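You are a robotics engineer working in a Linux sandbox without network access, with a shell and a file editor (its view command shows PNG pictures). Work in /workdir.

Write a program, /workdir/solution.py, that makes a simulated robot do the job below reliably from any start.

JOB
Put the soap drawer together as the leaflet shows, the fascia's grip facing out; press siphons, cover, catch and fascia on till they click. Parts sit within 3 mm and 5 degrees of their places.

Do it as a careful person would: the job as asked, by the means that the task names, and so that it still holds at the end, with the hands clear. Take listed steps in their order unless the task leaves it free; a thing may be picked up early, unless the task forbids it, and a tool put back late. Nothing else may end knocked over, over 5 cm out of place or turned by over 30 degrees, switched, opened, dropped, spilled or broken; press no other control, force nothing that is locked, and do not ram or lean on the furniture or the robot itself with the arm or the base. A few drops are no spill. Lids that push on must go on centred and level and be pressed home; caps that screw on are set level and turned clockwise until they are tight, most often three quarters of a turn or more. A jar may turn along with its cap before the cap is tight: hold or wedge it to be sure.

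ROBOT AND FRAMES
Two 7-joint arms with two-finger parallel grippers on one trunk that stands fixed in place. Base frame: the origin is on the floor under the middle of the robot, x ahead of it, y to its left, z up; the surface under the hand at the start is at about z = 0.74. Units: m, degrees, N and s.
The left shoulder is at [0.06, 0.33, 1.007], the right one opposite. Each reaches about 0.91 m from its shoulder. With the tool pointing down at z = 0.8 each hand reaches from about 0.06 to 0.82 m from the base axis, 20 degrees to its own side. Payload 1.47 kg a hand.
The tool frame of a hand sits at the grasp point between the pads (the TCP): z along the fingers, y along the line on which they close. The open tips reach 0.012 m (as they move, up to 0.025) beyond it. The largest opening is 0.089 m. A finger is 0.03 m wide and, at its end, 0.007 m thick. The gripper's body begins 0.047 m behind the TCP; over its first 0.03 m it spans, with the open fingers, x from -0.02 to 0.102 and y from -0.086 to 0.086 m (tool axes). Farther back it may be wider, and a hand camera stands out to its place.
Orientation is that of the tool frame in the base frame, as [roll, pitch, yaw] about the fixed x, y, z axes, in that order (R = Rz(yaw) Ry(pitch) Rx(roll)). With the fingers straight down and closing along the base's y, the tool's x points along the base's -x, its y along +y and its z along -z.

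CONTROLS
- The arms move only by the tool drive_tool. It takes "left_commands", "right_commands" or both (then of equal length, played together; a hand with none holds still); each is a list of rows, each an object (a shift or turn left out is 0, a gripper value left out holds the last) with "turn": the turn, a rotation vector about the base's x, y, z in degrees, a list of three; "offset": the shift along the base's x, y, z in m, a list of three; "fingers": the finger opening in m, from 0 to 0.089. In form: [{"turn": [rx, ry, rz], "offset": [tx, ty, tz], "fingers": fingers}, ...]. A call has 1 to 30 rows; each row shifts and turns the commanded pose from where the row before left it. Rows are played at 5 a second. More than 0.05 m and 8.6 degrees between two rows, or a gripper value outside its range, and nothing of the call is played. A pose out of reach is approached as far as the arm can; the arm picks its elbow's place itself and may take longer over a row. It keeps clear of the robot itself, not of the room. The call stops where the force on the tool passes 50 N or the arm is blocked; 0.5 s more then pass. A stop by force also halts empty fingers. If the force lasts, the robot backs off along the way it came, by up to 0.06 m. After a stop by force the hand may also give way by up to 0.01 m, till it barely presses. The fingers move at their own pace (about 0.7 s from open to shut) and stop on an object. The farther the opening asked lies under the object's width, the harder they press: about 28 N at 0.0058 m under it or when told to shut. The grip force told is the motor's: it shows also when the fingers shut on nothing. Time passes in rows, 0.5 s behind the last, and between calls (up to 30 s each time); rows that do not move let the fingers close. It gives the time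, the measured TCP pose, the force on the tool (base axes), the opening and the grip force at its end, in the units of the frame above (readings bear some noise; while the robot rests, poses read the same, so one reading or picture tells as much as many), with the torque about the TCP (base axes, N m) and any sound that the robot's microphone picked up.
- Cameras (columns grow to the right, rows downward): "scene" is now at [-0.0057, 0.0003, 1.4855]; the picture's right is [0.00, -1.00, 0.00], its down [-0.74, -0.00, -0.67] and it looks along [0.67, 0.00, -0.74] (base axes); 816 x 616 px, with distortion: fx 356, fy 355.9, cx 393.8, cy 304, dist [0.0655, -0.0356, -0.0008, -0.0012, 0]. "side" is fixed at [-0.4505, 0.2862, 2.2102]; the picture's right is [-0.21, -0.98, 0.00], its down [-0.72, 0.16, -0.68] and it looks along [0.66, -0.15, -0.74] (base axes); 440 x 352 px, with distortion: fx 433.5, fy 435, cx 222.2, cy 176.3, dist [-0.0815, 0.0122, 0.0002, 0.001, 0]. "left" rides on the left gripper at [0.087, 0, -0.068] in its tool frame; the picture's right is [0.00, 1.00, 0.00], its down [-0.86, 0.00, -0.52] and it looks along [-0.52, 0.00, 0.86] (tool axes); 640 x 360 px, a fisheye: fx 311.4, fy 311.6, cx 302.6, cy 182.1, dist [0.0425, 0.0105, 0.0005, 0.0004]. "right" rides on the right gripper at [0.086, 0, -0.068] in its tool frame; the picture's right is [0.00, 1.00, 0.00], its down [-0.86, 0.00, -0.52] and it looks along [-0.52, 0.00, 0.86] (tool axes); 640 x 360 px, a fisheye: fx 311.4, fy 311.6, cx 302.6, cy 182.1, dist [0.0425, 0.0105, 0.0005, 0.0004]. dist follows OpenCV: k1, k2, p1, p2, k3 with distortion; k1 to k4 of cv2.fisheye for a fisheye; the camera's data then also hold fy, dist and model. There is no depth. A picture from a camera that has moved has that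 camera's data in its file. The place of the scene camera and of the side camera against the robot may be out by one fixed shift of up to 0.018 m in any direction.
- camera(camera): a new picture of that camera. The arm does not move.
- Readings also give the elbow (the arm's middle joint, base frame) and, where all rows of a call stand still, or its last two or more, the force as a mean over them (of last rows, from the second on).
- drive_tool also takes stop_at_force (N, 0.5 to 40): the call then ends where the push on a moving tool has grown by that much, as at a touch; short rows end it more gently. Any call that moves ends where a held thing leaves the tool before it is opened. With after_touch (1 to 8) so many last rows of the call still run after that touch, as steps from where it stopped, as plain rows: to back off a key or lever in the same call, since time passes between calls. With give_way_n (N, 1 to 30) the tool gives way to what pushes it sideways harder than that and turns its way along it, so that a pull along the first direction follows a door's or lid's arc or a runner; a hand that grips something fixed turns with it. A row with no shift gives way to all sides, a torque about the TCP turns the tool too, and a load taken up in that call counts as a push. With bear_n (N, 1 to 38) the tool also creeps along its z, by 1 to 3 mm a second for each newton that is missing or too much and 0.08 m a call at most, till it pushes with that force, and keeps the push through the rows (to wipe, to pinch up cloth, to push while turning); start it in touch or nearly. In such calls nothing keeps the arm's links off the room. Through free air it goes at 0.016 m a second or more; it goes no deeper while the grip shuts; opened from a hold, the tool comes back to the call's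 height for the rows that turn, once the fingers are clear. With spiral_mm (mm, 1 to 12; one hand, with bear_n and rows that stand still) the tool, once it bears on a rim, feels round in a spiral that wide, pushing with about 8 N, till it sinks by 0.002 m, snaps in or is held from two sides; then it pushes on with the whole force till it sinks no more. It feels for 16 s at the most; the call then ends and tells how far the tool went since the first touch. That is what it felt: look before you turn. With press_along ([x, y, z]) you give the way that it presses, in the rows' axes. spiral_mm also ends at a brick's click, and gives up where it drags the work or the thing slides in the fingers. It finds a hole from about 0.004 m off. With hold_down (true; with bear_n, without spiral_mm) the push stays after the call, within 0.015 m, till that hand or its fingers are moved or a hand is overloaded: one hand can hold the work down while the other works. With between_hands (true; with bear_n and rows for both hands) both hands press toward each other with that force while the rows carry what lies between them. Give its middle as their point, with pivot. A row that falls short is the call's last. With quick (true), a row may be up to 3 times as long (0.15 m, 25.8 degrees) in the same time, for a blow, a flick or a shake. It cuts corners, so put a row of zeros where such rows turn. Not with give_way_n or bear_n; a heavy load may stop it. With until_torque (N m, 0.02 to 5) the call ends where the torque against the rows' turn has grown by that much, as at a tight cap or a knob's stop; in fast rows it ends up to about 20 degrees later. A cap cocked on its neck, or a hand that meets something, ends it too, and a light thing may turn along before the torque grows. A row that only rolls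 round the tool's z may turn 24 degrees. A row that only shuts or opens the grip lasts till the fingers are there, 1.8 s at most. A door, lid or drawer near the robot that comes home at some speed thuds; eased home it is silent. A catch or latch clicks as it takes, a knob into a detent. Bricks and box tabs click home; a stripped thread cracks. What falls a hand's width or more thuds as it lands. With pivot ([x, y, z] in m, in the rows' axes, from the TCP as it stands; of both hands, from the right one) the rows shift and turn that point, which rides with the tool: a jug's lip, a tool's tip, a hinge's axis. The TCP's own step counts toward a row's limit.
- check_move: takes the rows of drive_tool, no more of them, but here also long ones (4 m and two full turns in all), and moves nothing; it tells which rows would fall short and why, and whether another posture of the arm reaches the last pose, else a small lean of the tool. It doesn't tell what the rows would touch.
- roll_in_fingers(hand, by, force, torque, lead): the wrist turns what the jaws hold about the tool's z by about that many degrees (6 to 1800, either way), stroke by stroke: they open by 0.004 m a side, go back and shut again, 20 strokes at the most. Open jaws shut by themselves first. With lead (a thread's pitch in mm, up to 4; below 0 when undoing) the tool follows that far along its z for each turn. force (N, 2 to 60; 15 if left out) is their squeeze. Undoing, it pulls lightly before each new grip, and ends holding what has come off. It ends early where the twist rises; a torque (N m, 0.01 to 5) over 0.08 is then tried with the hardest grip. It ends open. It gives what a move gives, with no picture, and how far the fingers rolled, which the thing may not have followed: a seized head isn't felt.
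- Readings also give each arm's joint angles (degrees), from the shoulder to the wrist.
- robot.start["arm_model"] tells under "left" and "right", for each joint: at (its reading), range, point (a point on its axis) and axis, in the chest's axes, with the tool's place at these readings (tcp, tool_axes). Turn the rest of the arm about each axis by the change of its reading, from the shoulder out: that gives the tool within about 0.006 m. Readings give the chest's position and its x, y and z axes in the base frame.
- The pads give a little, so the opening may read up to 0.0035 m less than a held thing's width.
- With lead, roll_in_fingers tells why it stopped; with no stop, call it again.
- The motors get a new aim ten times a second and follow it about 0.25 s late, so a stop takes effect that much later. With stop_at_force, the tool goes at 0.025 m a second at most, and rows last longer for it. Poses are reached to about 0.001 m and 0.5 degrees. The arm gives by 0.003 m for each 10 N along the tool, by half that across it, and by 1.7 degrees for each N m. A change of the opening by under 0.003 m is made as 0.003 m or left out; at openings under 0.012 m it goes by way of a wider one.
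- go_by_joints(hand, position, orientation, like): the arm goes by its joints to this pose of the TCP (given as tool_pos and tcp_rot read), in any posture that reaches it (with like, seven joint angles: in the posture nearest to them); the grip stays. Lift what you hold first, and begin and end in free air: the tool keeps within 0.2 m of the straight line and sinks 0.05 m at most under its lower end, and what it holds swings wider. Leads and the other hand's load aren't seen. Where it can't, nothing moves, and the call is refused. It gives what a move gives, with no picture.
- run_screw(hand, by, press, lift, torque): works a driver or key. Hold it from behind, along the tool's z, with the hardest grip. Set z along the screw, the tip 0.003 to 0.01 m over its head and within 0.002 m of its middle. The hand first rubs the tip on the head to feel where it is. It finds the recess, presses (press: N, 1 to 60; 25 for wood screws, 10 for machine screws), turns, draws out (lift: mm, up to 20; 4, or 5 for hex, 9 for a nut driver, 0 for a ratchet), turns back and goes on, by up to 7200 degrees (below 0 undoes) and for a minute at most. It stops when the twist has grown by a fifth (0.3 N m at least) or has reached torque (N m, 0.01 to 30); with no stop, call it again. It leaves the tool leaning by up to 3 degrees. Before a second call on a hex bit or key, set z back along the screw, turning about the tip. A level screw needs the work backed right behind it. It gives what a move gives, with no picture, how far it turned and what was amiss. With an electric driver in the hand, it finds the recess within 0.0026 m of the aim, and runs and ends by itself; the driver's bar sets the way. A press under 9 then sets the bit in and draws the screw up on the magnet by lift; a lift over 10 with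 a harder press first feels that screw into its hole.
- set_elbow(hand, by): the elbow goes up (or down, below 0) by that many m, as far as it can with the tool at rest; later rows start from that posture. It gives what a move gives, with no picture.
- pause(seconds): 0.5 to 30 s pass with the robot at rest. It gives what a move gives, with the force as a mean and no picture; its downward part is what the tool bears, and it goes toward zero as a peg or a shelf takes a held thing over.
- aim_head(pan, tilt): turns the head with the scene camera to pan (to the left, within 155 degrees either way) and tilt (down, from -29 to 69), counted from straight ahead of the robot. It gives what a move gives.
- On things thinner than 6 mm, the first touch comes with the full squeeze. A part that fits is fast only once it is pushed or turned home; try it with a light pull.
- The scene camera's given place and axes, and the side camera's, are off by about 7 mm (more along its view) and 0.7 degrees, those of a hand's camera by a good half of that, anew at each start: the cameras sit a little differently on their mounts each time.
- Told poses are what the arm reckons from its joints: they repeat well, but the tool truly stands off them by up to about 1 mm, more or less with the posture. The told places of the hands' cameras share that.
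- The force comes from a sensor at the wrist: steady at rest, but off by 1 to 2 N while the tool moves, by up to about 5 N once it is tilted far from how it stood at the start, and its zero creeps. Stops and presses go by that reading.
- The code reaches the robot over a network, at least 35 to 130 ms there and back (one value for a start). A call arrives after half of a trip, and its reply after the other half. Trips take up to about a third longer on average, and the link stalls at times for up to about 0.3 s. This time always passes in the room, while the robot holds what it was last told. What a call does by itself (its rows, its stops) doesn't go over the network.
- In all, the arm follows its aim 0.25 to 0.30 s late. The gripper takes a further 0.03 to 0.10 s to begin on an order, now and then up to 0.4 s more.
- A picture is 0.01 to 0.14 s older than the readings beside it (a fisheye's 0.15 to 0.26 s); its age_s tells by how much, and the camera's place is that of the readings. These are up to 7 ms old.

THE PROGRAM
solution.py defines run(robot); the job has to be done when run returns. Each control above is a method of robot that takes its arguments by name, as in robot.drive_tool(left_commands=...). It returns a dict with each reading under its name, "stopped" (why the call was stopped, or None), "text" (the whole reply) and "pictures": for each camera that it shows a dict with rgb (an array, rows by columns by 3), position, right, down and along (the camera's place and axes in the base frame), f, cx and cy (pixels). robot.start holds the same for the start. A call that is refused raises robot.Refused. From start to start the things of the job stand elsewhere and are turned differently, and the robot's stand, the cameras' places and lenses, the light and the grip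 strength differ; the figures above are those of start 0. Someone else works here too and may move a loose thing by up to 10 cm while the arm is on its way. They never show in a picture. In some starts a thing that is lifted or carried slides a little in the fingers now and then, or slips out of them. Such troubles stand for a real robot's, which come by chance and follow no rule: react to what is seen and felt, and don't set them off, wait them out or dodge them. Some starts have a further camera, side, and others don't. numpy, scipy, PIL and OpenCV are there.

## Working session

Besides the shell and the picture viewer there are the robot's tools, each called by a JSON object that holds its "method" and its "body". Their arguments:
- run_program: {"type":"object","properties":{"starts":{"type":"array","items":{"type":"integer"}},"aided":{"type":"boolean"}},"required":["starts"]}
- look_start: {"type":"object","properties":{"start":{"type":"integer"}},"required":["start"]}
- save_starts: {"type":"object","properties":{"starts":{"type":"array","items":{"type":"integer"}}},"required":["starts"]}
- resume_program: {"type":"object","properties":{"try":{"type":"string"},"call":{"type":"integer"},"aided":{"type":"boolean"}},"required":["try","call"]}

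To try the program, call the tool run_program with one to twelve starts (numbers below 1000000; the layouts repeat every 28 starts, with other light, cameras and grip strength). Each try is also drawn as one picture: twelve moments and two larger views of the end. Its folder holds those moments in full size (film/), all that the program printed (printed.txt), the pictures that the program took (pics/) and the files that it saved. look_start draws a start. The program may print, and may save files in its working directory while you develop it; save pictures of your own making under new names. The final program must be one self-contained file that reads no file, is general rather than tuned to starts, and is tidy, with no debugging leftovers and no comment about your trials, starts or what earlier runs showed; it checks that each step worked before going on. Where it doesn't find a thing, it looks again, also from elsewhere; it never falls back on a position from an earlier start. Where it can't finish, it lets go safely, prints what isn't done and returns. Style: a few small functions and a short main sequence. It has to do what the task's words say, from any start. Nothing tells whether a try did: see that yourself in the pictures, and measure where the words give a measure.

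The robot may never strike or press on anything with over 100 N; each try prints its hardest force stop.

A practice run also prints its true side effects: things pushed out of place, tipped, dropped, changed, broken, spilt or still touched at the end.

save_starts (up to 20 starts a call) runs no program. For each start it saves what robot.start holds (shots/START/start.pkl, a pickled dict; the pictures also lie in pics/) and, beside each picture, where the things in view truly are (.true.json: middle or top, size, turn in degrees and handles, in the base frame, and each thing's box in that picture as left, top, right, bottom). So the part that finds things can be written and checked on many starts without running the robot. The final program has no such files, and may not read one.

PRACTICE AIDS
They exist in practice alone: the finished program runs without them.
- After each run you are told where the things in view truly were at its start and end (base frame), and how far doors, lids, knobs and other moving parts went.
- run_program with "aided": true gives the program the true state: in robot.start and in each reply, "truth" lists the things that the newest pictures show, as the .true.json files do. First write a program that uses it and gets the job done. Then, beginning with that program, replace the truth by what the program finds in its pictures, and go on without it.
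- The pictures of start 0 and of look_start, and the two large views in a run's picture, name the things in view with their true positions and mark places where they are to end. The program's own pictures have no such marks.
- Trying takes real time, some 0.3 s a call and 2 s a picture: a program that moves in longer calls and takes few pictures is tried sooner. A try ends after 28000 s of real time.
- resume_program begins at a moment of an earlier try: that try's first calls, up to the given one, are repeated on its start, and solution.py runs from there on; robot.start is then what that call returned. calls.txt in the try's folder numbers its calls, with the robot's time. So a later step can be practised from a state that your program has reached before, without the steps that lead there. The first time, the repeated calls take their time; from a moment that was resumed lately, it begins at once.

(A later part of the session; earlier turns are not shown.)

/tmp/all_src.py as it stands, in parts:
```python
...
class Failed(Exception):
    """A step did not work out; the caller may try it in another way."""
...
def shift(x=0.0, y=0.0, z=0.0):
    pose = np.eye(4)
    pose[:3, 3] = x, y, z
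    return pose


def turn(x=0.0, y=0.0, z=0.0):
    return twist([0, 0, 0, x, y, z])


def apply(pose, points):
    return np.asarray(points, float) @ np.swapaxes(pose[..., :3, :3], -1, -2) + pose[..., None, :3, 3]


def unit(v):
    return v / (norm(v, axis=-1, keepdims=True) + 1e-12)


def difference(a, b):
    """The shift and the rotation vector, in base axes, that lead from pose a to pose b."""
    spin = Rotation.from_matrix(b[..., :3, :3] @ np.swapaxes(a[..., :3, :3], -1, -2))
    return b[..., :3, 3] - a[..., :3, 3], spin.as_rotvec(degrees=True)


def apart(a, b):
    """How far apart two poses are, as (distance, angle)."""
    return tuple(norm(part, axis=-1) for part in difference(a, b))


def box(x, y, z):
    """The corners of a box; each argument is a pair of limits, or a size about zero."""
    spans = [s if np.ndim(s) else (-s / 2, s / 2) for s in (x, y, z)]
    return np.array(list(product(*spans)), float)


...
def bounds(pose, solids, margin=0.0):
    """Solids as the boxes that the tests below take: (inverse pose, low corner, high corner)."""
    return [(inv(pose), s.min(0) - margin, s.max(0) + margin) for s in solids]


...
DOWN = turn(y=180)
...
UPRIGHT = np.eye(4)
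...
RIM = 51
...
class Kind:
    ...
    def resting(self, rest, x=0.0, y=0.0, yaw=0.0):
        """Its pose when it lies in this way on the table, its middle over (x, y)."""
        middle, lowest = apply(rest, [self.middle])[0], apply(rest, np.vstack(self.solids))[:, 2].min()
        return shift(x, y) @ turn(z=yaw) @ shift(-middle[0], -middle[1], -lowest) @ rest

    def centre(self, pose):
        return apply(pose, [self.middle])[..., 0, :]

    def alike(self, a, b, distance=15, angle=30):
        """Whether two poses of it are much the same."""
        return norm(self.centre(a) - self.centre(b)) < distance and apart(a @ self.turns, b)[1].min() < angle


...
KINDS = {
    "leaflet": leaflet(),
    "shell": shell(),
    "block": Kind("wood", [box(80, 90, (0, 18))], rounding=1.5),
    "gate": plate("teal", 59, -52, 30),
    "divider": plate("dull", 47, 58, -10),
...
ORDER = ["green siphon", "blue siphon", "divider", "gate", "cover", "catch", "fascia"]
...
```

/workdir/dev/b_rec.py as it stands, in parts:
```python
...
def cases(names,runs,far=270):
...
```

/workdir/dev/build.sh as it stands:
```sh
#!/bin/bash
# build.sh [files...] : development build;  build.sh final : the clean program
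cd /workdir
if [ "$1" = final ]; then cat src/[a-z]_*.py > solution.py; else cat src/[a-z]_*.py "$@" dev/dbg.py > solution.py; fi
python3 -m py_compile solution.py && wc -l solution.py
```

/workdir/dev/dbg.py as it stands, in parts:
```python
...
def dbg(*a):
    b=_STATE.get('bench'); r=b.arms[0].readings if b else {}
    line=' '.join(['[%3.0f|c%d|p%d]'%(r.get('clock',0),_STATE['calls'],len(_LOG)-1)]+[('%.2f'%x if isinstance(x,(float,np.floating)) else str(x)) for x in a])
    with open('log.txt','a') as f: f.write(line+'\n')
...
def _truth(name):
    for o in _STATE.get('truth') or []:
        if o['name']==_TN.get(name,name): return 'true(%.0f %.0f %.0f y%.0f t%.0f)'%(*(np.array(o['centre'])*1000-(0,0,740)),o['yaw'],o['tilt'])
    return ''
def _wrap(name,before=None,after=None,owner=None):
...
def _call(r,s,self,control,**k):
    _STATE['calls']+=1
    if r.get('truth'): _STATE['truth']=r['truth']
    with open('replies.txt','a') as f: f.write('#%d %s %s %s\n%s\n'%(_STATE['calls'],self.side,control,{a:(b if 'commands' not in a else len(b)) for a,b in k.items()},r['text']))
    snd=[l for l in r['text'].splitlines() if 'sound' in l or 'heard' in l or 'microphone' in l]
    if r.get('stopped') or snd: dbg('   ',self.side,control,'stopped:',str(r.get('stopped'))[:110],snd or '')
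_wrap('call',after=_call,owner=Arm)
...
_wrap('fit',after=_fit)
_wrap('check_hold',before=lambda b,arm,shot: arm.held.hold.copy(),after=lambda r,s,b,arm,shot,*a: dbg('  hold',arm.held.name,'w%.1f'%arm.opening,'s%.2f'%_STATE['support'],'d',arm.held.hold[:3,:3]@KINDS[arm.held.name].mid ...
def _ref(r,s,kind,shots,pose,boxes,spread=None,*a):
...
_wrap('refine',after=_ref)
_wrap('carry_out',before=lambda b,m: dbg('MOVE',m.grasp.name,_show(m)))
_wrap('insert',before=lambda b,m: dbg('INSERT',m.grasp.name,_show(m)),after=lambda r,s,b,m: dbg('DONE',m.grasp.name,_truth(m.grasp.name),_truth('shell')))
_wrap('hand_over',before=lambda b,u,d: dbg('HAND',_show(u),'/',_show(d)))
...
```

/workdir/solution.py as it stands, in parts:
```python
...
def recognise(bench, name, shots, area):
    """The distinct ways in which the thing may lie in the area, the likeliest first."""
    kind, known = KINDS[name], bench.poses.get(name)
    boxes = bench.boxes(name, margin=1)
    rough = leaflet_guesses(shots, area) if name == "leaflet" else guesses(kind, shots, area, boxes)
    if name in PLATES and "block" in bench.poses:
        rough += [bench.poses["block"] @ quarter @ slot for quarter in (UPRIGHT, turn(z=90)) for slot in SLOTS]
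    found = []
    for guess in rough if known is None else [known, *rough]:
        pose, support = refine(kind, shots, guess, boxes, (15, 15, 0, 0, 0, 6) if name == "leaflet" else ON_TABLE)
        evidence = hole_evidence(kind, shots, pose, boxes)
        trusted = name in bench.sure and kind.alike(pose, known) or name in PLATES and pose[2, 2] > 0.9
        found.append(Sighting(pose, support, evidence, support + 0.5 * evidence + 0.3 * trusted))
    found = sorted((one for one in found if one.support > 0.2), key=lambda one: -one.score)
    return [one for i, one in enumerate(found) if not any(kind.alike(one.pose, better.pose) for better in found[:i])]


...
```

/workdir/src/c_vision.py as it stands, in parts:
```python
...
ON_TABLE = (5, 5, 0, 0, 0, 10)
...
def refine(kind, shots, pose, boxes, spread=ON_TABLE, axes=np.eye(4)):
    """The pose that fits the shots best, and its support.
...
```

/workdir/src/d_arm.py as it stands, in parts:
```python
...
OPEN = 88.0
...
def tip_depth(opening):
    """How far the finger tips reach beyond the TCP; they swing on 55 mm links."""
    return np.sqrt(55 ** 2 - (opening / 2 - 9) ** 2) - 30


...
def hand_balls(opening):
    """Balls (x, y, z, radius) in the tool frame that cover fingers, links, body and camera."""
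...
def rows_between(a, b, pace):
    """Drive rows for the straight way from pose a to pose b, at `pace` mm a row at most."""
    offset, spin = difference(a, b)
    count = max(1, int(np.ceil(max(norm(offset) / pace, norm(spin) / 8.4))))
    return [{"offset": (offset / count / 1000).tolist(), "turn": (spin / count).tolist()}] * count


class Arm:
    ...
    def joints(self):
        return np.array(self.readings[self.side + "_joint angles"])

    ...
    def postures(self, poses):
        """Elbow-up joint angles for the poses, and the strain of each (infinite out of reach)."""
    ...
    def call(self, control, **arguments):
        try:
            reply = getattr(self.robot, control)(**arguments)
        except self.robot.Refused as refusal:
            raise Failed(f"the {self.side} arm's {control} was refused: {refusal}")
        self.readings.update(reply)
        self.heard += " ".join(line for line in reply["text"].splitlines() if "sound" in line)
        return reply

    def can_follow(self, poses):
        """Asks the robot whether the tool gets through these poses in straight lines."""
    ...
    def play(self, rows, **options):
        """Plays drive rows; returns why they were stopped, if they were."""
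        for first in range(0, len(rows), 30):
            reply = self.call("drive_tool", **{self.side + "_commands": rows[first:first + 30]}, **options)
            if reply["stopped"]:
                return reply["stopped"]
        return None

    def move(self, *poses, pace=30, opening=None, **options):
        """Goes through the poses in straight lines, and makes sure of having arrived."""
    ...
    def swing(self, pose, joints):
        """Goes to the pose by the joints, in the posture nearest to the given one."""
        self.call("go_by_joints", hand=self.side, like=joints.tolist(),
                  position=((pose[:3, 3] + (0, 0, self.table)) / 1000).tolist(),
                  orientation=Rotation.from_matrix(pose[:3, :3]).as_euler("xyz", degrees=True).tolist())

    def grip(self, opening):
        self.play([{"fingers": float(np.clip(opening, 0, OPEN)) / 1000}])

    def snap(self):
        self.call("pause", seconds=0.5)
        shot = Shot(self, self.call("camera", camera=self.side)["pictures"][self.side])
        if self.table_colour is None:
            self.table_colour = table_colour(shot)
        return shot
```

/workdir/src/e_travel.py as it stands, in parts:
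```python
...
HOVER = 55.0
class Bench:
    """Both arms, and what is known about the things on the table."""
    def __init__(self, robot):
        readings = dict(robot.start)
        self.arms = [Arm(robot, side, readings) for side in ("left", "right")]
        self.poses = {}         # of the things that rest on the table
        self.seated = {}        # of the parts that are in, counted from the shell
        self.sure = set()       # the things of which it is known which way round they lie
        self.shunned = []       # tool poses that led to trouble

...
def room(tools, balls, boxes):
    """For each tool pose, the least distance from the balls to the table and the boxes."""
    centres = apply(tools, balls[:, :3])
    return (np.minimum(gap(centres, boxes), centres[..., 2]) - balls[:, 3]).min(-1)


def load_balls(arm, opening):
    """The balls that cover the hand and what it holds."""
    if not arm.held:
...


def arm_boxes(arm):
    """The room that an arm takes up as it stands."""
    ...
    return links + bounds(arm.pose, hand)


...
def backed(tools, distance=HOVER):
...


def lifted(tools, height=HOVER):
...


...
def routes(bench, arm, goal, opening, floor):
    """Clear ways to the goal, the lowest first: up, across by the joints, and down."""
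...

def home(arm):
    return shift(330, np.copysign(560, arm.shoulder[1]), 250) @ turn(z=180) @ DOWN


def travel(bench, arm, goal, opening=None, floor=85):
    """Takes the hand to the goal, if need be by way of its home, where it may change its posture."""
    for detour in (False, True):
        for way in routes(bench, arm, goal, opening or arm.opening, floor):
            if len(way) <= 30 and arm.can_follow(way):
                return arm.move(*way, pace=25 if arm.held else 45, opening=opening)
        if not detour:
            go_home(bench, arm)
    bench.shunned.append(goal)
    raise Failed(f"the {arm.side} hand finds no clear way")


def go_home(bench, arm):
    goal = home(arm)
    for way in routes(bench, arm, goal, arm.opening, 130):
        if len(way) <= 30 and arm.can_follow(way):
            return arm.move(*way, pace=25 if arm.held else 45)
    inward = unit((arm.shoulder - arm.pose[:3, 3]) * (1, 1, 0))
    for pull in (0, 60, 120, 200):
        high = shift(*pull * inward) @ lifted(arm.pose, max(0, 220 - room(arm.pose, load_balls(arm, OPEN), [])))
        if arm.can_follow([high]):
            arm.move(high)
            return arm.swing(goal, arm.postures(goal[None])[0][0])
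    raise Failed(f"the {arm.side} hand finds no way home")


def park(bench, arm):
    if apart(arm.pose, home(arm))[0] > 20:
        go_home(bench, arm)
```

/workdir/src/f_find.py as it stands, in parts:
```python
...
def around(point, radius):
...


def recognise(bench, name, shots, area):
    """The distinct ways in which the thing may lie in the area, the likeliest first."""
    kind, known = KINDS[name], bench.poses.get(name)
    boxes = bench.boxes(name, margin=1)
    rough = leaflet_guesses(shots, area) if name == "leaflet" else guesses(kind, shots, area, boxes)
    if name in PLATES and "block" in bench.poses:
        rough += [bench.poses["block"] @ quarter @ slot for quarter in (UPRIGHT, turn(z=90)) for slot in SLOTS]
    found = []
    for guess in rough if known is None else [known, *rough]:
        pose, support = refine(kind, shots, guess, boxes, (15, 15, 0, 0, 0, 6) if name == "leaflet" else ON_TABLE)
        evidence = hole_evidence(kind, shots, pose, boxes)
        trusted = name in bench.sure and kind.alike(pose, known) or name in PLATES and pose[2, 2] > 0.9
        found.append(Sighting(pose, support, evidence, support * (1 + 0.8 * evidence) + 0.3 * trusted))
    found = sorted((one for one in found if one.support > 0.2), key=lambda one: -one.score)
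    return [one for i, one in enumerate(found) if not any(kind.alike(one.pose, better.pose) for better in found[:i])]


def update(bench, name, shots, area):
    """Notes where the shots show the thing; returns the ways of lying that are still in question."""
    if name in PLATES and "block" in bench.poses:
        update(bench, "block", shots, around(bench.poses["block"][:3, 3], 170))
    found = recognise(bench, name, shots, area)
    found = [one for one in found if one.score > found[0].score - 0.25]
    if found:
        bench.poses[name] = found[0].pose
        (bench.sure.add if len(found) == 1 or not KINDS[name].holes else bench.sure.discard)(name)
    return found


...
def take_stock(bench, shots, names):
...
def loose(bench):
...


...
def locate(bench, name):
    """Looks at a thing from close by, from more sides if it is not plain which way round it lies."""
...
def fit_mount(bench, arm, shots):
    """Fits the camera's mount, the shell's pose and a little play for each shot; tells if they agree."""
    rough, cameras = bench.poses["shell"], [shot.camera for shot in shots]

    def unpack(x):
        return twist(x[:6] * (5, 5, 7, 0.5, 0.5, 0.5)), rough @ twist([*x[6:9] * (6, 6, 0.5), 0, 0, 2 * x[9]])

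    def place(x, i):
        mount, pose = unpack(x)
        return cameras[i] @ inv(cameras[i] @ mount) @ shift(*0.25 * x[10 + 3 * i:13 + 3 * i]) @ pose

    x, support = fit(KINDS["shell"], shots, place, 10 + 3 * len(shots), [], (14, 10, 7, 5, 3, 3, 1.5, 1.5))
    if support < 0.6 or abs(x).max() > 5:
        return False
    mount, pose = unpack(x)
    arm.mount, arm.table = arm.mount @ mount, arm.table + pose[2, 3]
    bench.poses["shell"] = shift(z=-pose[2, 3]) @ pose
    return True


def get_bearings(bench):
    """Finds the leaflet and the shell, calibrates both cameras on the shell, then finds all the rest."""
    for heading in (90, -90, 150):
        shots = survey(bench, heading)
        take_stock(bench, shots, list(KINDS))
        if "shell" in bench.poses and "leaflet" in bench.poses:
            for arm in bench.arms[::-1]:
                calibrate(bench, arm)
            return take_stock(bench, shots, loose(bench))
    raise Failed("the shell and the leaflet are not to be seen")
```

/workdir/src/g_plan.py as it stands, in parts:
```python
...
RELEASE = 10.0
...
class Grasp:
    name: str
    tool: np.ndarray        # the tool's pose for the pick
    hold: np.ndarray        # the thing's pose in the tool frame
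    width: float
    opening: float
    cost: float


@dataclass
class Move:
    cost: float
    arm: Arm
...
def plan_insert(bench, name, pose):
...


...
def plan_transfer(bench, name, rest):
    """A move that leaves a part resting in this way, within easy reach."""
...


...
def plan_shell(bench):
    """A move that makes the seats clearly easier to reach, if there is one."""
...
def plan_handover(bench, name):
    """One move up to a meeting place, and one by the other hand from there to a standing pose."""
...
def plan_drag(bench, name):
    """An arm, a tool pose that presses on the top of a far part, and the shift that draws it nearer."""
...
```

```bash
cd /workdir; cat > src/h_job.py <<'E'


# ---------------------------------------------------------------- handling

SETTLED = (0.4, 1, 0.3, 0.7, 0.5, 1)
SLID = (3, 1, 3, 0.7, 4, 1)
UNDER_HAND = (3, 3, 0.7, 0.3, 0.3, 2)
NUDGES = [(0, 0), (2, 0), (-2, 0), (0, 1.5), (0, -1.5), (4, 0), (-4, 0)]


def touch(arm, goal, force, pace=1.0):
    """Goes slowly toward the goal till something pushes back; tells whether it did."""
    return bool(arm.play(rows_between(arm.pose, goal, pace), stop_at_force=force))


def back_off(arm, distance=HOVER):
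    arm.play(rows_between(arm.pose, backed(arm.pose, distance), 14))


def close_on(arm, grasp, origin):
    arm.grip(0)
    if abs(arm.opening - grasp.width) > 4.5:
        raise Failed(f"the fingers missed the {grasp.name}")
    arm.held = replace(grasp, origin=origin)


def check_hold(arm, shot):
    """Makes sure that the part is still in the fingers, and notes how it has slid in them."""
    held, kind = arm.held, KINDS[arm.held.name]
    if arm.opening < held.width - 5:
        arm.held = None
        raise Failed(f"the {held.name} slipped out of the fingers")
    pose, support = refine(kind, [shot], shot.tool @ held.hold, [], SETTLED, shot.tool)
    for x, z, angle in [(0, 0, 0)] if support > 0.6 else product((0, 6, -6), (0, 7), (0, 12, -12)):
        guess = shot.tool @ shift(x, 0, z + 12) @ turn(y=angle) @ shift(z=-12) @ held.hold
        other, better = refine(kind, [shot], guess, [], SLID, shot.tool)
        distance, spin = apart(other, shot.tool @ held.hold)
        if better > support + 0.04 + spin / 200 and (distance > 2.5 or spin > 3.5):
            pose, support = other, better
    if support < 0.25:
        raise Failed(f"the {held.name} does not sit in the fingers as it should")
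    held.hold = inv(shot.tool) @ pose


def pick(bench, arm, grasp):
    """Looks once more from just above, grips the thing and lifts it."""
    name, kind, planned = grasp.name, KINDS[grasp.name], bench.poses[grasp.name]
    hover = backed(grasp.tool)
    park(bench, bench.other(arm))
    opening = OPEN if room(hover, hand_balls(OPEN), bench.boxes()) > 12 else grasp.opening
    travel(bench, arm, hover, opening, then=[grasp.tool])
    seen = update(bench, name, [arm.snap()], around(kind.centre(planned), 120 + kind.size / 2))
    if not seen or not kind.alike(planned, seen[0].pose, 8, 12):
        raise Failed(f"the {name} is not where it was")
    pose = min(seen[0].pose @ kind.turns, key=lambda one: apart(one, planned)[1])
    tool = pose @ inv(planned) @ grasp.tool
    arm.move(backed(tool, 30), opening=grasp.opening)
    arm.move(tool, pace=4, stop_at_force=8)
    close_on(arm, grasp, pose)
    del bench.poses[name]
    arm.move(lifted(arm.pose, 25), pace=8)


def let_go(arm):
    """Opens the fingers a little and draws them back."""
    arm.grip(arm.opening + RELEASE)
    arm.held = None
    back_off(arm)


def put_down(bench, arm, target):
    name, tool = arm.held.name, target @ inv(arm.held.hold)
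    travel(bench, arm, lifted(tool, 35), floor=15 if name == "shell" else 85, then=[tool])
    if name != "shell":
        check_hold(arm, arm.snap())
    tool = target @ inv(arm.held.hold)
    if room(tool, hand_balls(arm.opening), []) < -1:
        raise Failed(f"the {name} has slid too far in the fingers")
    arm.move(lifted(tool, 20))
    touch(arm, lifted(tool, 5), 6, 4) or touch(arm, lifted(tool, -2), 3)
    if arm.pose[2, 3] > tool[2, 3] + (20 if name == "shell" else 8):
        raise Failed(f"something is in the way of the {name}")
    let_go(arm)
    bench.poses[name] = target


def carry_out(bench, move):
    pick(bench, move.arm, move.grasp)
    put_down(bench, move.arm, move.target)


def hand_over(bench, up, down):
    """One hand lifts the part and holds it out; the other takes it and stands it on the table."""
    giver, taker = up.arm, down.arm
    pick(bench, giver, up.grasp)
    travel(bench, giver, up.target @ inv(giver.held.hold))
    check_hold(giver, giver.snap())
    pose = giver.pose @ giver.held.hold
    travel(bench, taker, backed(pose @ inv(down.grasp.hold)), OPEN, then=[pose @ inv(down.grasp.hold)])
    pose, support = refine(KINDS[up.grasp.name], [taker.snap()], pose, arm_boxes(giver), (3, 2, 2, 1, 2, 1), pose)
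    if support < 0.3:
        raise Failed(f"the {up.grasp.name} is not where it should be held out")
    taker.move(pose @ inv(down.grasp.hold), opening=down.grasp.opening, pace=5, stop_at_force=8)
    close_on(taker, down.grasp, down.target)
    let_go(giver)
    back_off(giver, 30)
    park(bench, giver)
    put_down(bench, taker, down.target)


def drag(bench, name, arm, tool, pull):
    """Presses lightly on the top of a part that is too far off to be gripped, and draws it nearer."""
    park(bench, bench.other(arm))
    travel(bench, arm, lifted(tool, 30), 0, then=[tool, pull @ tool])
    arm.move(lifted(tool, 10))
    if not touch(arm, lifted(tool, -10), 5):
        raise Failed(f"the {name} was not felt")
    arm.move(pull @ lifted(arm.pose, -1.5), pace=8)
    back_off(arm)
    bench.poses[name] = pull @ bench.poses[name]


def line_up(bench, arm, seat):
    """Holds the part just over its seat, by pictures of the rim and the part; returns the tool's goal."""
    height = RIM + 9 - seat[2, 3]
    for attempt in range(6):
        goal = bench.poses["shell"] @ seat @ inv(arm.held.hold)
        if attempt and apart(arm.pose, lifted(goal, height))[0] < 3:
            arm.move(lifted(goal, height))
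            return goal
        travel(bench, arm, lifted(goal, height), then=[goal])
        shot = arm.snap()
        check_hold(arm, shot)
        boxes = bounds(arm.pose @ arm.held.hold, KINDS[arm.held.name].solids, 2) + bench.boxes(*bench.poses, margin=2)
        shell, support = refine(KINDS["shell"], [shot], bench.poses["shell"], boxes, UNDER_HAND)
        if support < 0.5:
            raise Failed("the shell is not where it was")
        bench.poses["shell"] = shell
    raise Failed(f"the {arm.held.name} does not settle over its seat")


def lower_in(bench, arm, seat):
    """Lowers the part into its seat, feeling round a little if it catches on the way."""
    for along, across in NUDGES:
        goal = line_up(bench, arm, seat)
        sideways = goal[:3, 1] * (1, 1, 0)
        goal = shift(*along * np.cross(sideways, (0, 0, 1)) + across * sideways) @ goal
        arm.move(lifted(goal, arm.pose[2, 3] - goal[2, 3]))
        touch(arm, lifted(goal, 6), 7, 4) or touch(arm, lifted(goal, -4), 5)
        if arm.pose[2, 3] < goal[2, 3] + 4:
            return
        arm.move(lifted(goal, RIM + 9 - seat[2, 3]), pace=10)
    raise Failed(f"the {arm.held.name} does not go into its seat")


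def press(arm, forces):
    """Presses down, harder each time, till a click has been heard; tells whether it has."""
    for force in forces:
        if "snap" not in arm.heard:
            touch(arm, lifted(arm.pose, -2 - force / 3), force)
    return "snap" in arm.heard


def press_on_top(arm, top):
    """Presses on a point with the tips of the shut fingers; tells whether that gave a click."""
    arm.grip(0)
    tips = apply(arm.pose, box(30, 0, (tip_depth(0),) * 2))
    tool = shift(*top - tips[tips[:, 2] < tips[:, 2].min() + 3].mean(0)) @ arm.pose
    arm.move(lifted(tool, 25), lifted(tool, 5), pace=10)
    touch(arm, lifted(tool, -6), 4)
    if not press(arm, (25, 40)):
        arm.play(rows_between(arm.pose, lifted(arm.pose, -16), 0.8))
    arm.play(rows_between(arm.pose, lifted(tool, 40), 10))
    return "snap" in arm.heard


def sits(bench, arm, name, seat):
    """Whether a picture shows the part in its seat."""
    kind, pose = KINDS[name], bench.poses["shell"] @ seat
    seen, support = refine(kind, [arm.snap()], pose, bench.boxes(name), (1, 1, 2, 1, 1, 1))
    return support > 0.25 and kind.alike(pose, seen, 3.5, 5)


def insert(bench, move):
    arm, name, kind = move.arm, move.grasp.name, KINDS[move.grasp.name]
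    seat = inv(bench.poses["shell"]) @ move.target
    pick(bench, arm, move.grasp)
    arm.heard = ""
    lower_in(bench, arm, seat)
    clicked = kind.clicks and press(arm, (14, 24, 34))
    let_go(arm)
    top = apply(bench.poses["shell"] @ seat, [(0, 0, kind.solids[-1][:, 2].max())])[0]
    bench.seated[name] = seat
    if not (clicked or press_on_top(arm, top) if kind.clicks else sits(bench, arm, name, seat)):
        bench.doubtful.append(name)


# ---------------------------------------------------------------- the job

def advance(bench, name):
    """Takes a part one step nearer to its seat."""
    locate(bench, name)
    pose = bench.poses[name]
    if move := plan_insert(bench, name, pose):
        return insert(bench, move)
    if name == "fascia" and pose[2, 2] < 0.9:
        if name in bench.sure and (pair := plan_handover(bench, name)):
            return hand_over(bench, *pair)
    elif name in bench.sure and (move := plan_transfer(bench, name, UPRIGHT)):
        return carry_out(bench, move)
    if move := plan_transfer(bench, name, KINDS[name].rests[0]):
        return carry_out(bench, move)
    if plan := plan_drag(bench, name):
        return drag(bench, name, *plan)
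    raise Failed(f"there is no way to take the {name}")


def set_down(bench, arm):
    """Puts a held thing back where it was taken, or else lowers it where the hand is."""
    try:
        put_down(bench, arm, arm.held.origin)
    except Failed:
        if arm.held:
            touch(arm, lifted(arm.pose, -room(arm.pose, load_balls(arm, OPEN), []) - 2), 4, 4)
            let_go(arm)


def recover(bench, name):
    """Frees both hands after a failure, and notes where to look for a thing that was dropped."""
    holder = min(bench.arms, key=lambda arm: room(arm.pose, hand_balls(OPEN), bench.boxes()) + arm.opening)
    for arm in sorted(bench.arms, key=lambda arm: bool(arm.held)):
        if arm.held:
            set_down(bench, arm)
        elif room(arm.pose, hand_balls(arm.opening), bench.boxes() + arm_boxes(bench.other(arm))) < 45:
            let_go(arm)
    if name not in (*bench.poses, *bench.seated):
        bench.poses[name] = KINDS[name].resting(KINDS[name].rests[0], *holder.pose[:2, 3])
        bench.sure.discard(name)


def persist(bench, name, step, done):
    """Repeats a step till it is done, looking afresh at the shell after each failure."""
    failed = False
    for _ in range(10):
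        try:
            if failed:
                locate(bench, "shell")
            failed = False
            step(bench, name)
            if done():
                return
        except Failed as problem:
            print(f"Trying again, as {problem}.")
            failed = True
            recover(bench, name)
    raise Failed(f"the {name} could not be put in place")


def bring_near(bench, name):
    if move := plan_shell(bench):
        carry_out(bench, move)
        locate(bench, name)


def run(robot):
    bench = Bench(robot)
    try:
        get_bearings(bench)
        persist(bench, "shell", bring_near, lambda: True)
        for name in ORDER:
            persist(bench, name, advance, lambda: name in bench.seated)
        for arm in bench.arms:
            park(bench, arm)
    except Failed as problem:
        print(f"Stopping, as {problem}.")
    missing = [name for name in ORDER if name not in bench.seated or name in bench.doubtful]
    print("Not home: " + ", ".join(missing) if missing else "The soap drawer is together.")
E
python3 - <<'E'
p='src/g_plan.py'; s=open(p).read()
s=s.replace('''    opening: float
    cost: float


@dataclass
class Move''','''    opening: float
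    cost: float
    origin: np.ndarray = None   # where to put the thing back


@dataclass
class Move''')
open(p,'w').write(s)
p='src/d_arm.py'; s=open(p).read()
s=s.replace('''        self.heard += " ".join(line for line in reply["text"].splitlines() if "sound" in line)
''','''        self.heard += " ".join(line for line in reply["text"].splitlines() if "heard" in line)
        if "left the tool" in (reply.get("stopped") or "") and self.held:
            name, self.held = self.held.name, None
            raise Failed(f"the {name} slipped out of the fingers")
''')
open(p,'w').write(s)
p='src/e_travel.py'; s=open(p).read()
s=s.replace('''        self.shunned = [] ''','''        self.doubtful = []      # the seated parts that gave no sign of being home
        self.shunned = [] ''')
old=s[s.index("def home(arm)"):]
new='''def home(arm):
    return shift(420, np.copysign(590, arm.shoulder[1]), 240) @ turn(z=180) @ DOWN


def follow(arm, ways, opening=None, then=()):
    """Takes the first of the ways that the arm can go, with the poses after it; tells if there was one."""
    for way in ways:
        if len(way) + len(then) <= 30 and arm.can_follow([*way, *then]):
            arm.move(*way, pace=25 if arm.held else 45, opening=opening)
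            return True
    return False


def raise_elbow(arm):
    """Brings the elbow back up, as planning takes it to be; tells whether it is."""
    if abs(arm.joints[2]) > 35 and arm.joints[1] > 0:
        arm.call("set_elbow", hand=arm.side, by=0.2)
    return abs(arm.joints[2]) < 65


def travel(bench, arm, goal, opening=None, floor=85, then=()):
    """Takes the hand to the goal, if need be by way of its home, where it may change its posture."""
    near = apart(arm.pose, goal)[0] < 30
    if near or raise_elbow(arm) or arm.held:
        if follow(arm, routes(bench, arm, goal, opening or arm.opening, floor), opening, then):
            return
    go_home(bench, arm)
    if not follow(arm, routes(bench, arm, goal, opening or arm.opening, floor), opening, then):
        bench.shunned.append(goal)
        raise Failed(f"the {arm.side} hand finds no clear way")


def go_home(bench, arm):
    goal = home(arm)
    raise_elbow(arm)
    if not follow(arm, routes(bench, arm, goal, arm.opening, 130)):
        inward = unit((arm.shoulder - arm.pose[:3, 3]) * (1, 1, 0))
        high = lifted(arm.pose, max(0, 220 - room(arm.pose, load_balls(arm, OPEN), [])))
        if not follow(arm, ([shift(*pull * inward) @ high] for pull in (0, 60, 120, 200))):
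            raise Failed(f"the {arm.side} hand finds no way home")
    elif raise_elbow(arm):
        return
    arm.swing(goal, arm.postures(goal[None])[0][0])


def park(bench, arm):
    if apart(arm.pose, home(arm))[0] > 20:
        go_home(bench, arm)
'''
s=s.replace(old,new)
open(p,'w').write(s)
p='src/f_find.py'; s=open(p).read()
s=s.replace("support * (1 + 0.8 * evidence) + 0.3 * trusted","support + 0.5 * evidence + 0.3 * trusted")
s=s.replace('''    found = sorted((one for one in found if one.support > 0.2), key=lambda one: -one.score)''','''    least = max([0.2, *(one.support - 0.2 for one in found)])
    found = sorted((one for one in found if one.support > least), key=lambda one: -one.score)''')
s=s.replace("one.score > found[0].score - 0.25","one.score > found[0].score - 0.18")
s=s.replace('''        take_stock(bench, shots, list(KINDS))
''','''        take_stock(bench, shots, ["leaflet", "shell"])
''').replace("return take_stock(bench, shots, loose(bench))",'return take_stock(bench, shots, ["leaflet", *loose(bench)])')
s=s.replace("if support < 0.6 or abs(x).max() > 5:","if support < 0.5 or abs(x).max() > 5:")
open(p,'w').write(s)
p='dev/dbg.py'; s=open(p).read()
old=s[s.index("_wrap('check_hold'"):s.index("_wrap('carry_out'")]
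new='''def _hold(r,s,arm,shot):
    k=KINDS[arm.held.name]; c=k.centre(arm.pose@arm.held.hold); tl=np.degrees(np.arccos((arm.pose@arm.held.hold)[2,2]))
    dbg('  hold',arm.held.name,'w%.1f'%arm.opening,'s',*_STATE['sups'][:2],'max %.2f'%max(_STATE['sups']),'d',k.centre(arm.held.hold)-k.centre(s),difference(s,arm.held.hold)[1],'est(%.0f %.0f %.0f t%.0f)'%(*c,tl),_truth(arm.held.name))
_wrap('check_hold',before=lambda arm,shot: (_STATE.__setitem__('sups',[]),arm.held.hold.copy())[1],after=_hold)
def _ref(r,s,kind,shots,pose,boxes,spread=None,*a):
    _STATE.setdefault('sups',[]).append(r[1])
    if spread is not None and spread not in (ON_TABLE,SETTLED,SLID) and kind is not KINDS['leaflet']: dbg('  refit s%.2f'%r[1],*difference(pose,r[0]))
_wrap('refine',after=_ref)
_wrap('line_up',after=lambda r,s,*a: _STATE.__setitem__('goal',r))
def _touch(r,s,arm,goal,force,*a):
    if r or force>7: dbg('  touch %.0fN'%force,r,'z %.1f'%arm.pose[2,3],'from goal %s'%(arm.pose[:3,3]-_STATE['goal'][:3,3]) if 'goal' in _STATE and norm(arm.pose[:2,3]-_STATE['goal'][:2,3])<20 else 'left %.1f'%(arm.pose[2,3]-goal[2,3]),'SNAP'*('snap' in arm.heard))
_wrap('touch',after=_touch)
_wrap('swing',before=lambda self,*a: dbg('  swing',self.side,self.joints),owner=Arm)
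_wrap('press_on_top',after=lambda r,*a: dbg('TOP PRESS',r))
'''
s=s.replace(old,new)
s=s.replace("    if r.get('stopped') or snd:","    if r.get('stopped') and 'as much as was asked' not in r['stopped'] or snd:")
s=s.replace("""after=lambda r,s,b,m: dbg('DONE',m.grasp.name,""","""after=lambda r,s,b,m: (m.arm.snap(),dbg('DONE',m.grasp.name,'DOUBT'*(m.grasp.name in b.doubtful),""").replace("_truth(m.grasp.name),_truth('shell')))","_truth(m.grasp.name),_truth('shell'))))")
open(p,'w').write(s)
E
bash dev/build.sh; cd dev; cat > /tmp/t.py <<'E'
import sys; sys.argv=['x']
from b_rec import *
out={}
for run,i,s,name,T,b in cases(['catch','blue siphon','green siphon','cover','fascia','gate','divider'],('010_start17','010_start3','010_start11'),330):
    k=KINDS[name]; b.poses[name]=T; b.sure={name}
    f=update(b,name,[s],around(k.centre(T),130))
    out.setdefault(name,[]).append('%.2f%s%s'%(f[0].support,'' if k.alike(f[0].pose,T,4,10) else 'X%d'%i,'?'*(len(f)>1)) if f else 'none%d'%i)
for n,v in out.items(): print(n,*v)
E
python3 - < /tmp/t.py
```

```text
1600 solution.py
green siphon 0.85 0.69 0.83 0.67 0.59 0.72 0.73 0.75 0.78 0.70 0.76 0.56 0.60
catch 0.76 0.78 0.91 0.84 0.83 0.76 0.85 0.78 0.80 0.75 0.77 0.85 0.85 0.81 0.87 0.79 0.64 0.86 0.83 0.79 0.83 0.77 0.87 0.79 0.88 0.76 0.78 0.85 0.82 0.84 0.79 0.78 0.88 0.89
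blue siphon 0.79 0.81 0.75 0.85 0.77 0.70 0.66 0.61? 0.77 0.79 0.77 0.80
cover 0.64 0.62 0.56 0.59 0.55 0.59
fascia 0.85
```

{"method": "run_program", "body": {"starts": [3,17,44,52,28,37,49,33], "aided": true}}

```text
start 3: the program ran to its end; ended at 675 s after 454 calls; force stops 0; side effects: none; picture: runs/011_start3/film.png
truly, at the start (base frame, m): soap drawer shell middle [0.516, 0.068, 0.766], turned 66.0 degrees; liquid gate middle [0.592, 0.283, 0.778], turned -109.0 degrees; prewash divider middle [0.633, 0.269, 0.778], turned -109.0 degrees; blue siphon middle [0.643, 0.397, 0.75], turned 125.0 degrees; green siphon middle [0.453, -0.18, 0.752], turned -118.0 degrees; softener cover middle [0.622, -0.172, 0.753], turned -69.0 degrees; release catch middle [0.586, -0.332, 0.749], turned -27.0 degrees; drawer fascia middle [0.817, 0.316, 0.751], turned -40.0 degrees; slotted block middle [0.612, 0.276, 0.749], turned -19.0 degrees
truly, at the end (base frame, m): soap drawer shell middle [0.524, 0.07, 0.766], turned 66.0 degrees; liquid gate middle [0.464, 0.04, 0.778], turned -114.0 degrees; prewash divider middle [0.546, 0.123, 0.778], turned -114.0 degrees; blue siphon middle [0.563, 0.059, 0.767], turned 81.0 degrees; green siphon middle [0.477, 0.097, 0.767], turned -36.0 degrees; softener cover middle [0.564, 0.058, 0.797], turned 66.0 degrees; release catch middle [0.428, 0.119, 0.791], turned -112.0 degrees; drawer fascia middle [0.626, 0.024, 0.782], turned 66.0 degrees; slotted block middle [0.612, 0.276, 0.749], turned -19.0 degrees
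Trying again, as the blue siphon does not go into its seat.
The soap drawer is together.

start 17: the program ran to its end; ended at 382 s after 353 calls; force stops 0; side effects: none; picture: runs/011_start17/film.png
truly, at the start (base frame, m): soap drawer shell middle [0.609, 0.014, 0.766], turned 64.0 degrees; liquid gate middle [0.543, 0.275, 0.778], turned -89.0 degrees; prewash divider middle [0.587, 0.276, 0.778], turned -89.0 degrees; blue siphon middle [0.646, 0.23, 0.75], turned 12.0 degrees; green siphon middle [0.716, -0.253, 0.752], turned 112.0 degrees; softener cover middle [0.495, -0.243, 0.753], turned 151.0 degrees; release catch middle [0.643, -0.183, 0.749], turned 52.0 degrees; drawer fascia middle [0.908, 0.242, 0.751], turned 106.0 degrees; slotted block middle [0.565, 0.276, 0.749], turned 1.0 degrees
truly, at the end (base frame, m): soap drawer shell middle [0.491, 0.053, 0.766], turned 65.0 degrees; liquid gate middle [0.543, 0.275, 0.778], turned -89.0 degrees; prewash divider middle [0.587, 0.276, 0.778], turned -89.0 degrees; blue siphon middle [0.382, -0.09, 0.758], turned -148.0 degrees; green siphon middle [0.445, 0.082, 0.767], turned -155.0 degrees; softener cover middle [0.495, -0.243, 0.753], turned 151.0 degrees; release catch middle [0.643, -0.183, 0.749], turned 52.0 degrees; drawer fascia middle [0.908, 0.242, 0.751], turned 106.0 degrees
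Trying again, as the green siphon does not go into its seat.
Trying again, as the left hand finds no way home.
Trying again, as the left hand finds no way home.
Trying again, as the left hand finds no way home.
Trying again, as the left hand finds no way home.
Trying again, as the left hand finds no way home.
Trying again, as the left hand finds no way home.
Trying again, as the left hand finds no way home.
Trying again, as the left hand finds no way home.
Stopping, as the blue siphon could not be put in place.
Not home: blue siphon, divider, gate, cover, catch, fascia

start 44: the program ran to its end; ended at 1326 s after 826 calls; force stops 0; side effects: none; picture: runs/011_start44/film.png
truly, at the start (base frame, m): soap drawer shell middle [0.555, -0.074, 0.766], turned 85.0 degrees; liquid gate middle [0.609, 0.248, 0.778], turned -51.0 degrees; prewash divider middle [0.643, 0.275, 0.778], turned -51.0 degrees; blue siphon middle [0.753, 0.058, 0.75], turned 32.0 degrees; green siphon middle [0.713, -0.347, 0.752], turned -10.0 degrees; softener cover middle [0.504, -0.25, 0.753], turned 66.0 degrees; release catch middle [0.655, -0.281, 0.749], turned 54.0 degrees; drawer fascia middle [0.852, 0.208, 0.751], turned 89.0 degrees
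truly, at the end (base frame, m): soap drawer shell middle [0.565, -0.07, 0.766], turned 84.0 degrees; liquid gate middle [0.517, -0.117, 0.778], turned -96.0 degrees; prewash divider middle [0.559, -0.011, 0.777], turned 84.0 degrees; blue siphon middle [0.606, -0.068, 0.767], turned -15.0 degrees; green siphon middle [0.512, -0.058, 0.767], turned 70.0 degrees; softener cover middle [0.607, -0.068, 0.797], turned 84.0 degrees; release catch middle [0.46, -0.052, 0.791], turned -97.0 degrees; drawer fascia middle [0.848, 0.209, 0.751], turned 89.0 degrees; slotted block middle [0.626, 0.262, 0.749], turned 39.0 degrees
Trying again, as the green siphon slipped out of the fingers.
Trying again, as the green siphon does not go into its seat.
Trying again, as the blue siphon does not go into its seat.
Trying again, as the divider slipped out of the fingers.
Trying again, as the left hand did not arrive: it fell short.
Trying again, as the left hand did not arrive: it fell short.
Stopping, as the fascia could not be put in place.
Not home: fascia

start 52: the program ran to its end; ended at 779 s after 520 calls; force stops 0; side effects: none; picture: runs/011_start52/film.png
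truly, at the start (base frame, m): soap drawer shell middle [0.582, -0.058, 0.766], turned 103.0 degrees; liquid gate middle [0.675, 0.278, 0.778], turned -120.0 degrees; prewash divider middle [0.713, 0.257, 0.778], turned -120.0 degrees; blue siphon middle [0.69, 0.127, 0.75], turned 76.0 degrees; green siphon middle [0.532, -0.28, 0.752], turned 178.0 degrees; softener cover middle [0.418, -0.272, 0.753], turned 152.0 degrees; release catch middle [0.656, -0.261, 0.749], turned -57.0 degrees; drawer fascia middle [0.904, 0.201, 0.751], turned -98.0 degrees; soap drawer leaflet middle [0.865, -0.168, 0.873], turned -85.0 degrees
truly, at the end (base frame, m): soap drawer shell middle [0.499, 0.007, 0.766], turned 103.0 degrees; liquid gate middle [0.47, -0.054, 0.778], turned -77.0 degrees; prewash divider middle [0.484, 0.063, 0.778], turned -77.0 degrees; green siphon middle [0.445, 0.001, 0.767], turned -63.0 degrees; softener cover middle [0.538, 0.022, 0.797], turned 103.0 degrees; release catch middle [0.393, -0.011, 0.791], turned 103.0 degrees; drawer fascia middle [0.787, 0.18, 0.751], turned -103.0 degrees; slotted block middle [0.693, 0.268, 0.749], turned -30.0 degrees; soap drawer leaflet middle [0.865, -0.168, 0.873], turned -85.0 degrees
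Trying again, as something is in the way of the blue siphon.
Trying again, as the fascia slipped out of the fingers.
Trying again, as there is no way to take the fascia.
Trying again, as there is no way to take the fascia.
Trying again, as there is no way to take the fascia.
Trying again, as there is no way to take the fascia.
Trying again, as there is no way to take the fascia.
Trying again, as there is no way to take the fascia.
Trying again, as there is no way to take the fascia.
Stopping, as the fascia could not be put in place.
Not home: fascia

start 28: the program ran to its end; ended at 556 s after 436 calls; force stops 0; side effects: none; picture: runs/011_start28/film.png
truly, at the start (base frame, m): soap drawer shell middle [0.674, 0.087, 0.766], turned 92.0 degrees; liquid gate middle [0.599, 0.267, 0.778], turned -97.0 degrees; prewash divider middle [0.642, 0.262, 0.778], turned -97.0 degrees; blue siphon middle [0.543, -0.101, 0.75], turned 121.0 degrees; green siphon middle [0.587, -0.224, 0.752], turned 93.0 degrees; softener cover middle [0.73, -0.239, 0.753], turned -70.0 degrees; release catch middle [0.628, -0.114, 0.749], turned -177.0 degrees; drawer fascia middle [0.84, 0.292, 0.751], turned 91.0 degrees; slotted block middle [0.62, 0.264, 0.749], turned -7.0 degrees
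truly, at the end (base frame, m): soap drawer shell middle [0.497, 0.06, 0.766], turned 92.0 degrees; liquid gate middle [0.456, 0.007, 0.778], turned -88.0 degrees; prewash divider middle [0.493, 0.119, 0.778], turned -88.0 degrees; blue siphon middle [0.536, 0.068, 0.767], turned -34.0 degrees; green siphon middle [0.442, 0.064, 0.767], turned -89.0 degrees; softener cover middle [0.538, 0.068, 0.797], turned 92.0 degrees; release catch middle [0.412, -0.119, 0.753], turned 120.0 degrees; drawer fascia middle [0.84, 0.292, 0.751], turned 91.0 degrees
Trying again, as the green siphon slipped out of the fingers.
Trying again, as the left hand finds no way home.
Trying again, as the left hand finds no way home.
Trying again, as the left hand finds no way home.
Trying again, as the left hand finds no way home.
Trying again, as the left hand finds no way home.
Trying again, as the left hand finds no way home.
Trying again, as the left hand finds no way home.
Trying again, as the left hand finds no way home.
Trying again, as the left hand finds no way home.
Stopping, as the catch could not be put in place.
Not home: catch, fascia

start 37: the program ran to its end; ended at 810 s after 656 calls; force stops 0; side effects: none; picture: runs/011_start37/film.png
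truly, at the start (base frame, m): soap drawer shell middle [0.565, 0.086, 0.766], turned -90.0 degrees; liquid gate middle [0.644, 0.421, 0.778], turned -101.0 degrees; prewash divider middle [0.687, 0.413, 0.778], turned -101.0 degrees; blue siphon middle [0.597, 0.289, 0.75], turned -123.0 degrees; green siphon middle [0.65, -0.083, 0.752], turned 176.0 degrees; softener cover middle [0.537, -0.113, 0.753], turned 24.0 degrees; release catch middle [0.441, -0.179, 0.749], turned -73.0 degrees; drawer fascia middle [0.76, 0.168, 0.751], turned 80.0 degrees
truly, at the end (base frame, m): soap drawer shell middle [0.418, 0.56, 0.766], turned -106.0 degrees; liquid gate middle [0.472, 0.599, 0.778], turned -105.0 degrees; prewash divider middle [0.404, 0.503, 0.778], turned -106.0 degrees; blue siphon middle [0.377, 0.565, 0.767], turned 26.0 degrees; green siphon middle [0.468, 0.539, 0.767], turned -87.0 degrees; softener cover middle [0.376, 0.565, 0.797], turned 74.0 degrees; release catch middle [0.381, -0.119, 0.753], turned -61.0 degrees; drawer fascia middle [0.76, 0.168, 0.751], turned 80.0 degrees; soap drawer leaflet middle [0.941, 0.032, 0.873], turned -91.0 degrees; slotted block middle [0.665, 0.417, 0.749], turned -12.0 degrees
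Trying again, as the blue siphon does not go into its seat.
Trying again, as the cover does not go into its seat.
Trying again, as the left hand finds no clear way.
Trying again, as the shell is not to be seen.
Trying again, as the shell is not to be seen.
Trying again, as the shell is not to be seen.
Trying again, as the shell is not to be seen.
Trying again, as the shell is not to be seen.
Trying again, as the shell is not to be seen.
Trying again, as the shell is not to be seen.
Trying again, as the shell is not to be seen.
Stopping, as the catch could not be put in place.
Not home: catch, fascia

start 49: the program ran to its end; ended at 74 s after 54 calls; force stops 0; side effects: none; picture: runs/011_start49/film.png
truly, at the start (base frame, m): soap drawer shell middle [0.552, 0.164, 0.766], turned 90.0 degrees; liquid gate middle [0.659, 0.329, 0.778], turned -65.0 degrees; prewash divider middle [0.699, 0.348, 0.778], turned -65.0 degrees; blue siphon middle [0.563, 0.361, 0.75], turned 113.0 degrees; green siphon middle [0.539, -0.082, 0.752], turned -146.0 degrees; softener cover middle [0.781, 0.152, 0.753], turned 84.0 degrees; release catch middle [0.585, -0.154, 0.749], turned 60.0 degrees; drawer fascia middle [0.847, 0.324, 0.751], turned 80.0 degrees
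truly, at the end (base frame, m): soap drawer shell middle [0.552, 0.164, 0.766], turned 90.0 degrees; liquid gate middle [0.659, 0.329, 0.778], turned -65.0 degrees; prewash divider middle [0.699, 0.348, 0.778], turned -65.0 degrees; blue siphon middle [0.563, 0.361, 0.75], turned 113.0 degrees; green siphon middle [0.539, -0.082, 0.752], turned -146.0 degrees; softener cover middle [0.781, 0.152, 0.753], turned 84.0 degrees; release catch middle [0.585, -0.154, 0.749], turned 60.0 degrees; drawer fascia middle [0.847, 0.324, 0.751], turned 80.0 degrees; slotted block middle [0.679, 0.339, 0.749], turned 25.0 degrees
Stopping, as the right camera could not be calibrated.
Not home: green siphon, blue siphon, divider, gate, cover, catch, fascia

start 33: the program ran to its end; ended at 1623 s after 947 calls; force stops 1, the hardest at 52 N; side effects: none; picture: runs/011_start33/film.png
truly, at the start (base frame, m): soap drawer shell middle [0.56, -0.001, 0.766], turned 107.0 degrees; liquid gate middle [0.65, 0.356, 0.778], turned -102.0 degrees; prewash divider middle [0.693, 0.348, 0.778], turned -102.0 degrees; blue siphon middle [0.603, 0.235, 0.75], turned -152.0 degrees; green siphon middle [0.677, -0.313, 0.752], turned 65.0 degrees; softener cover middle [0.539, -0.249, 0.753], turned -132.0 degrees; release catch middle [0.683, -0.188, 0.749], turned 19.0 degrees; drawer fascia middle [0.815, 0.237, 0.751], turned 31.0 degrees; slotted block middle [0.672, 0.352, 0.749], turned -12.0 degrees
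truly, at the end (base frame, m): soap drawer shell middle [0.581, -0.009, 0.766], turned 103.0 degrees; liquid gate middle [0.552, -0.068, 0.778], turned -77.0 degrees; prewash divider middle [0.566, 0.047, 0.778], turned -77.0 degrees; blue siphon middle [0.646, 0.002, 0.756], turned 77.0 degrees; green siphon middle [0.527, -0.015, 0.767], turned -99.0 degrees; softener cover middle [0.539, -0.249, 0.753], turned -132.0 degrees; release catch middle [0.683, -0.188, 0.749], turned 19.0 degrees; drawer fascia middle [0.815, 0.237, 0.751], turned 31.0 degrees; slotted block middle [0.672, 0.352, 0.749], turned -12.0 degrees
Trying again, as the green siphon slipped out of the fingers.
Trying again, as the shell is not where it was.
Trying again, as the gate slipped out of the fingers.
Trying again, as the gate is not to be seen.
Trying again, as the gate is not to be seen.
Trying again, as the gate is not to be seen.
Trying again, as the gate is not to be seen.
Trying again, as the gate is not to be seen.
Trying again, as the gate is not to be seen.
Trying again, as the gate is not to be seen.
Trying again, as the gate is not to be seen.
Trying again, as the gate is not to be seen.
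Stopping, as the gate could not be put in place.
Not home: blue siphon, gate, cover, catch, fascia
```

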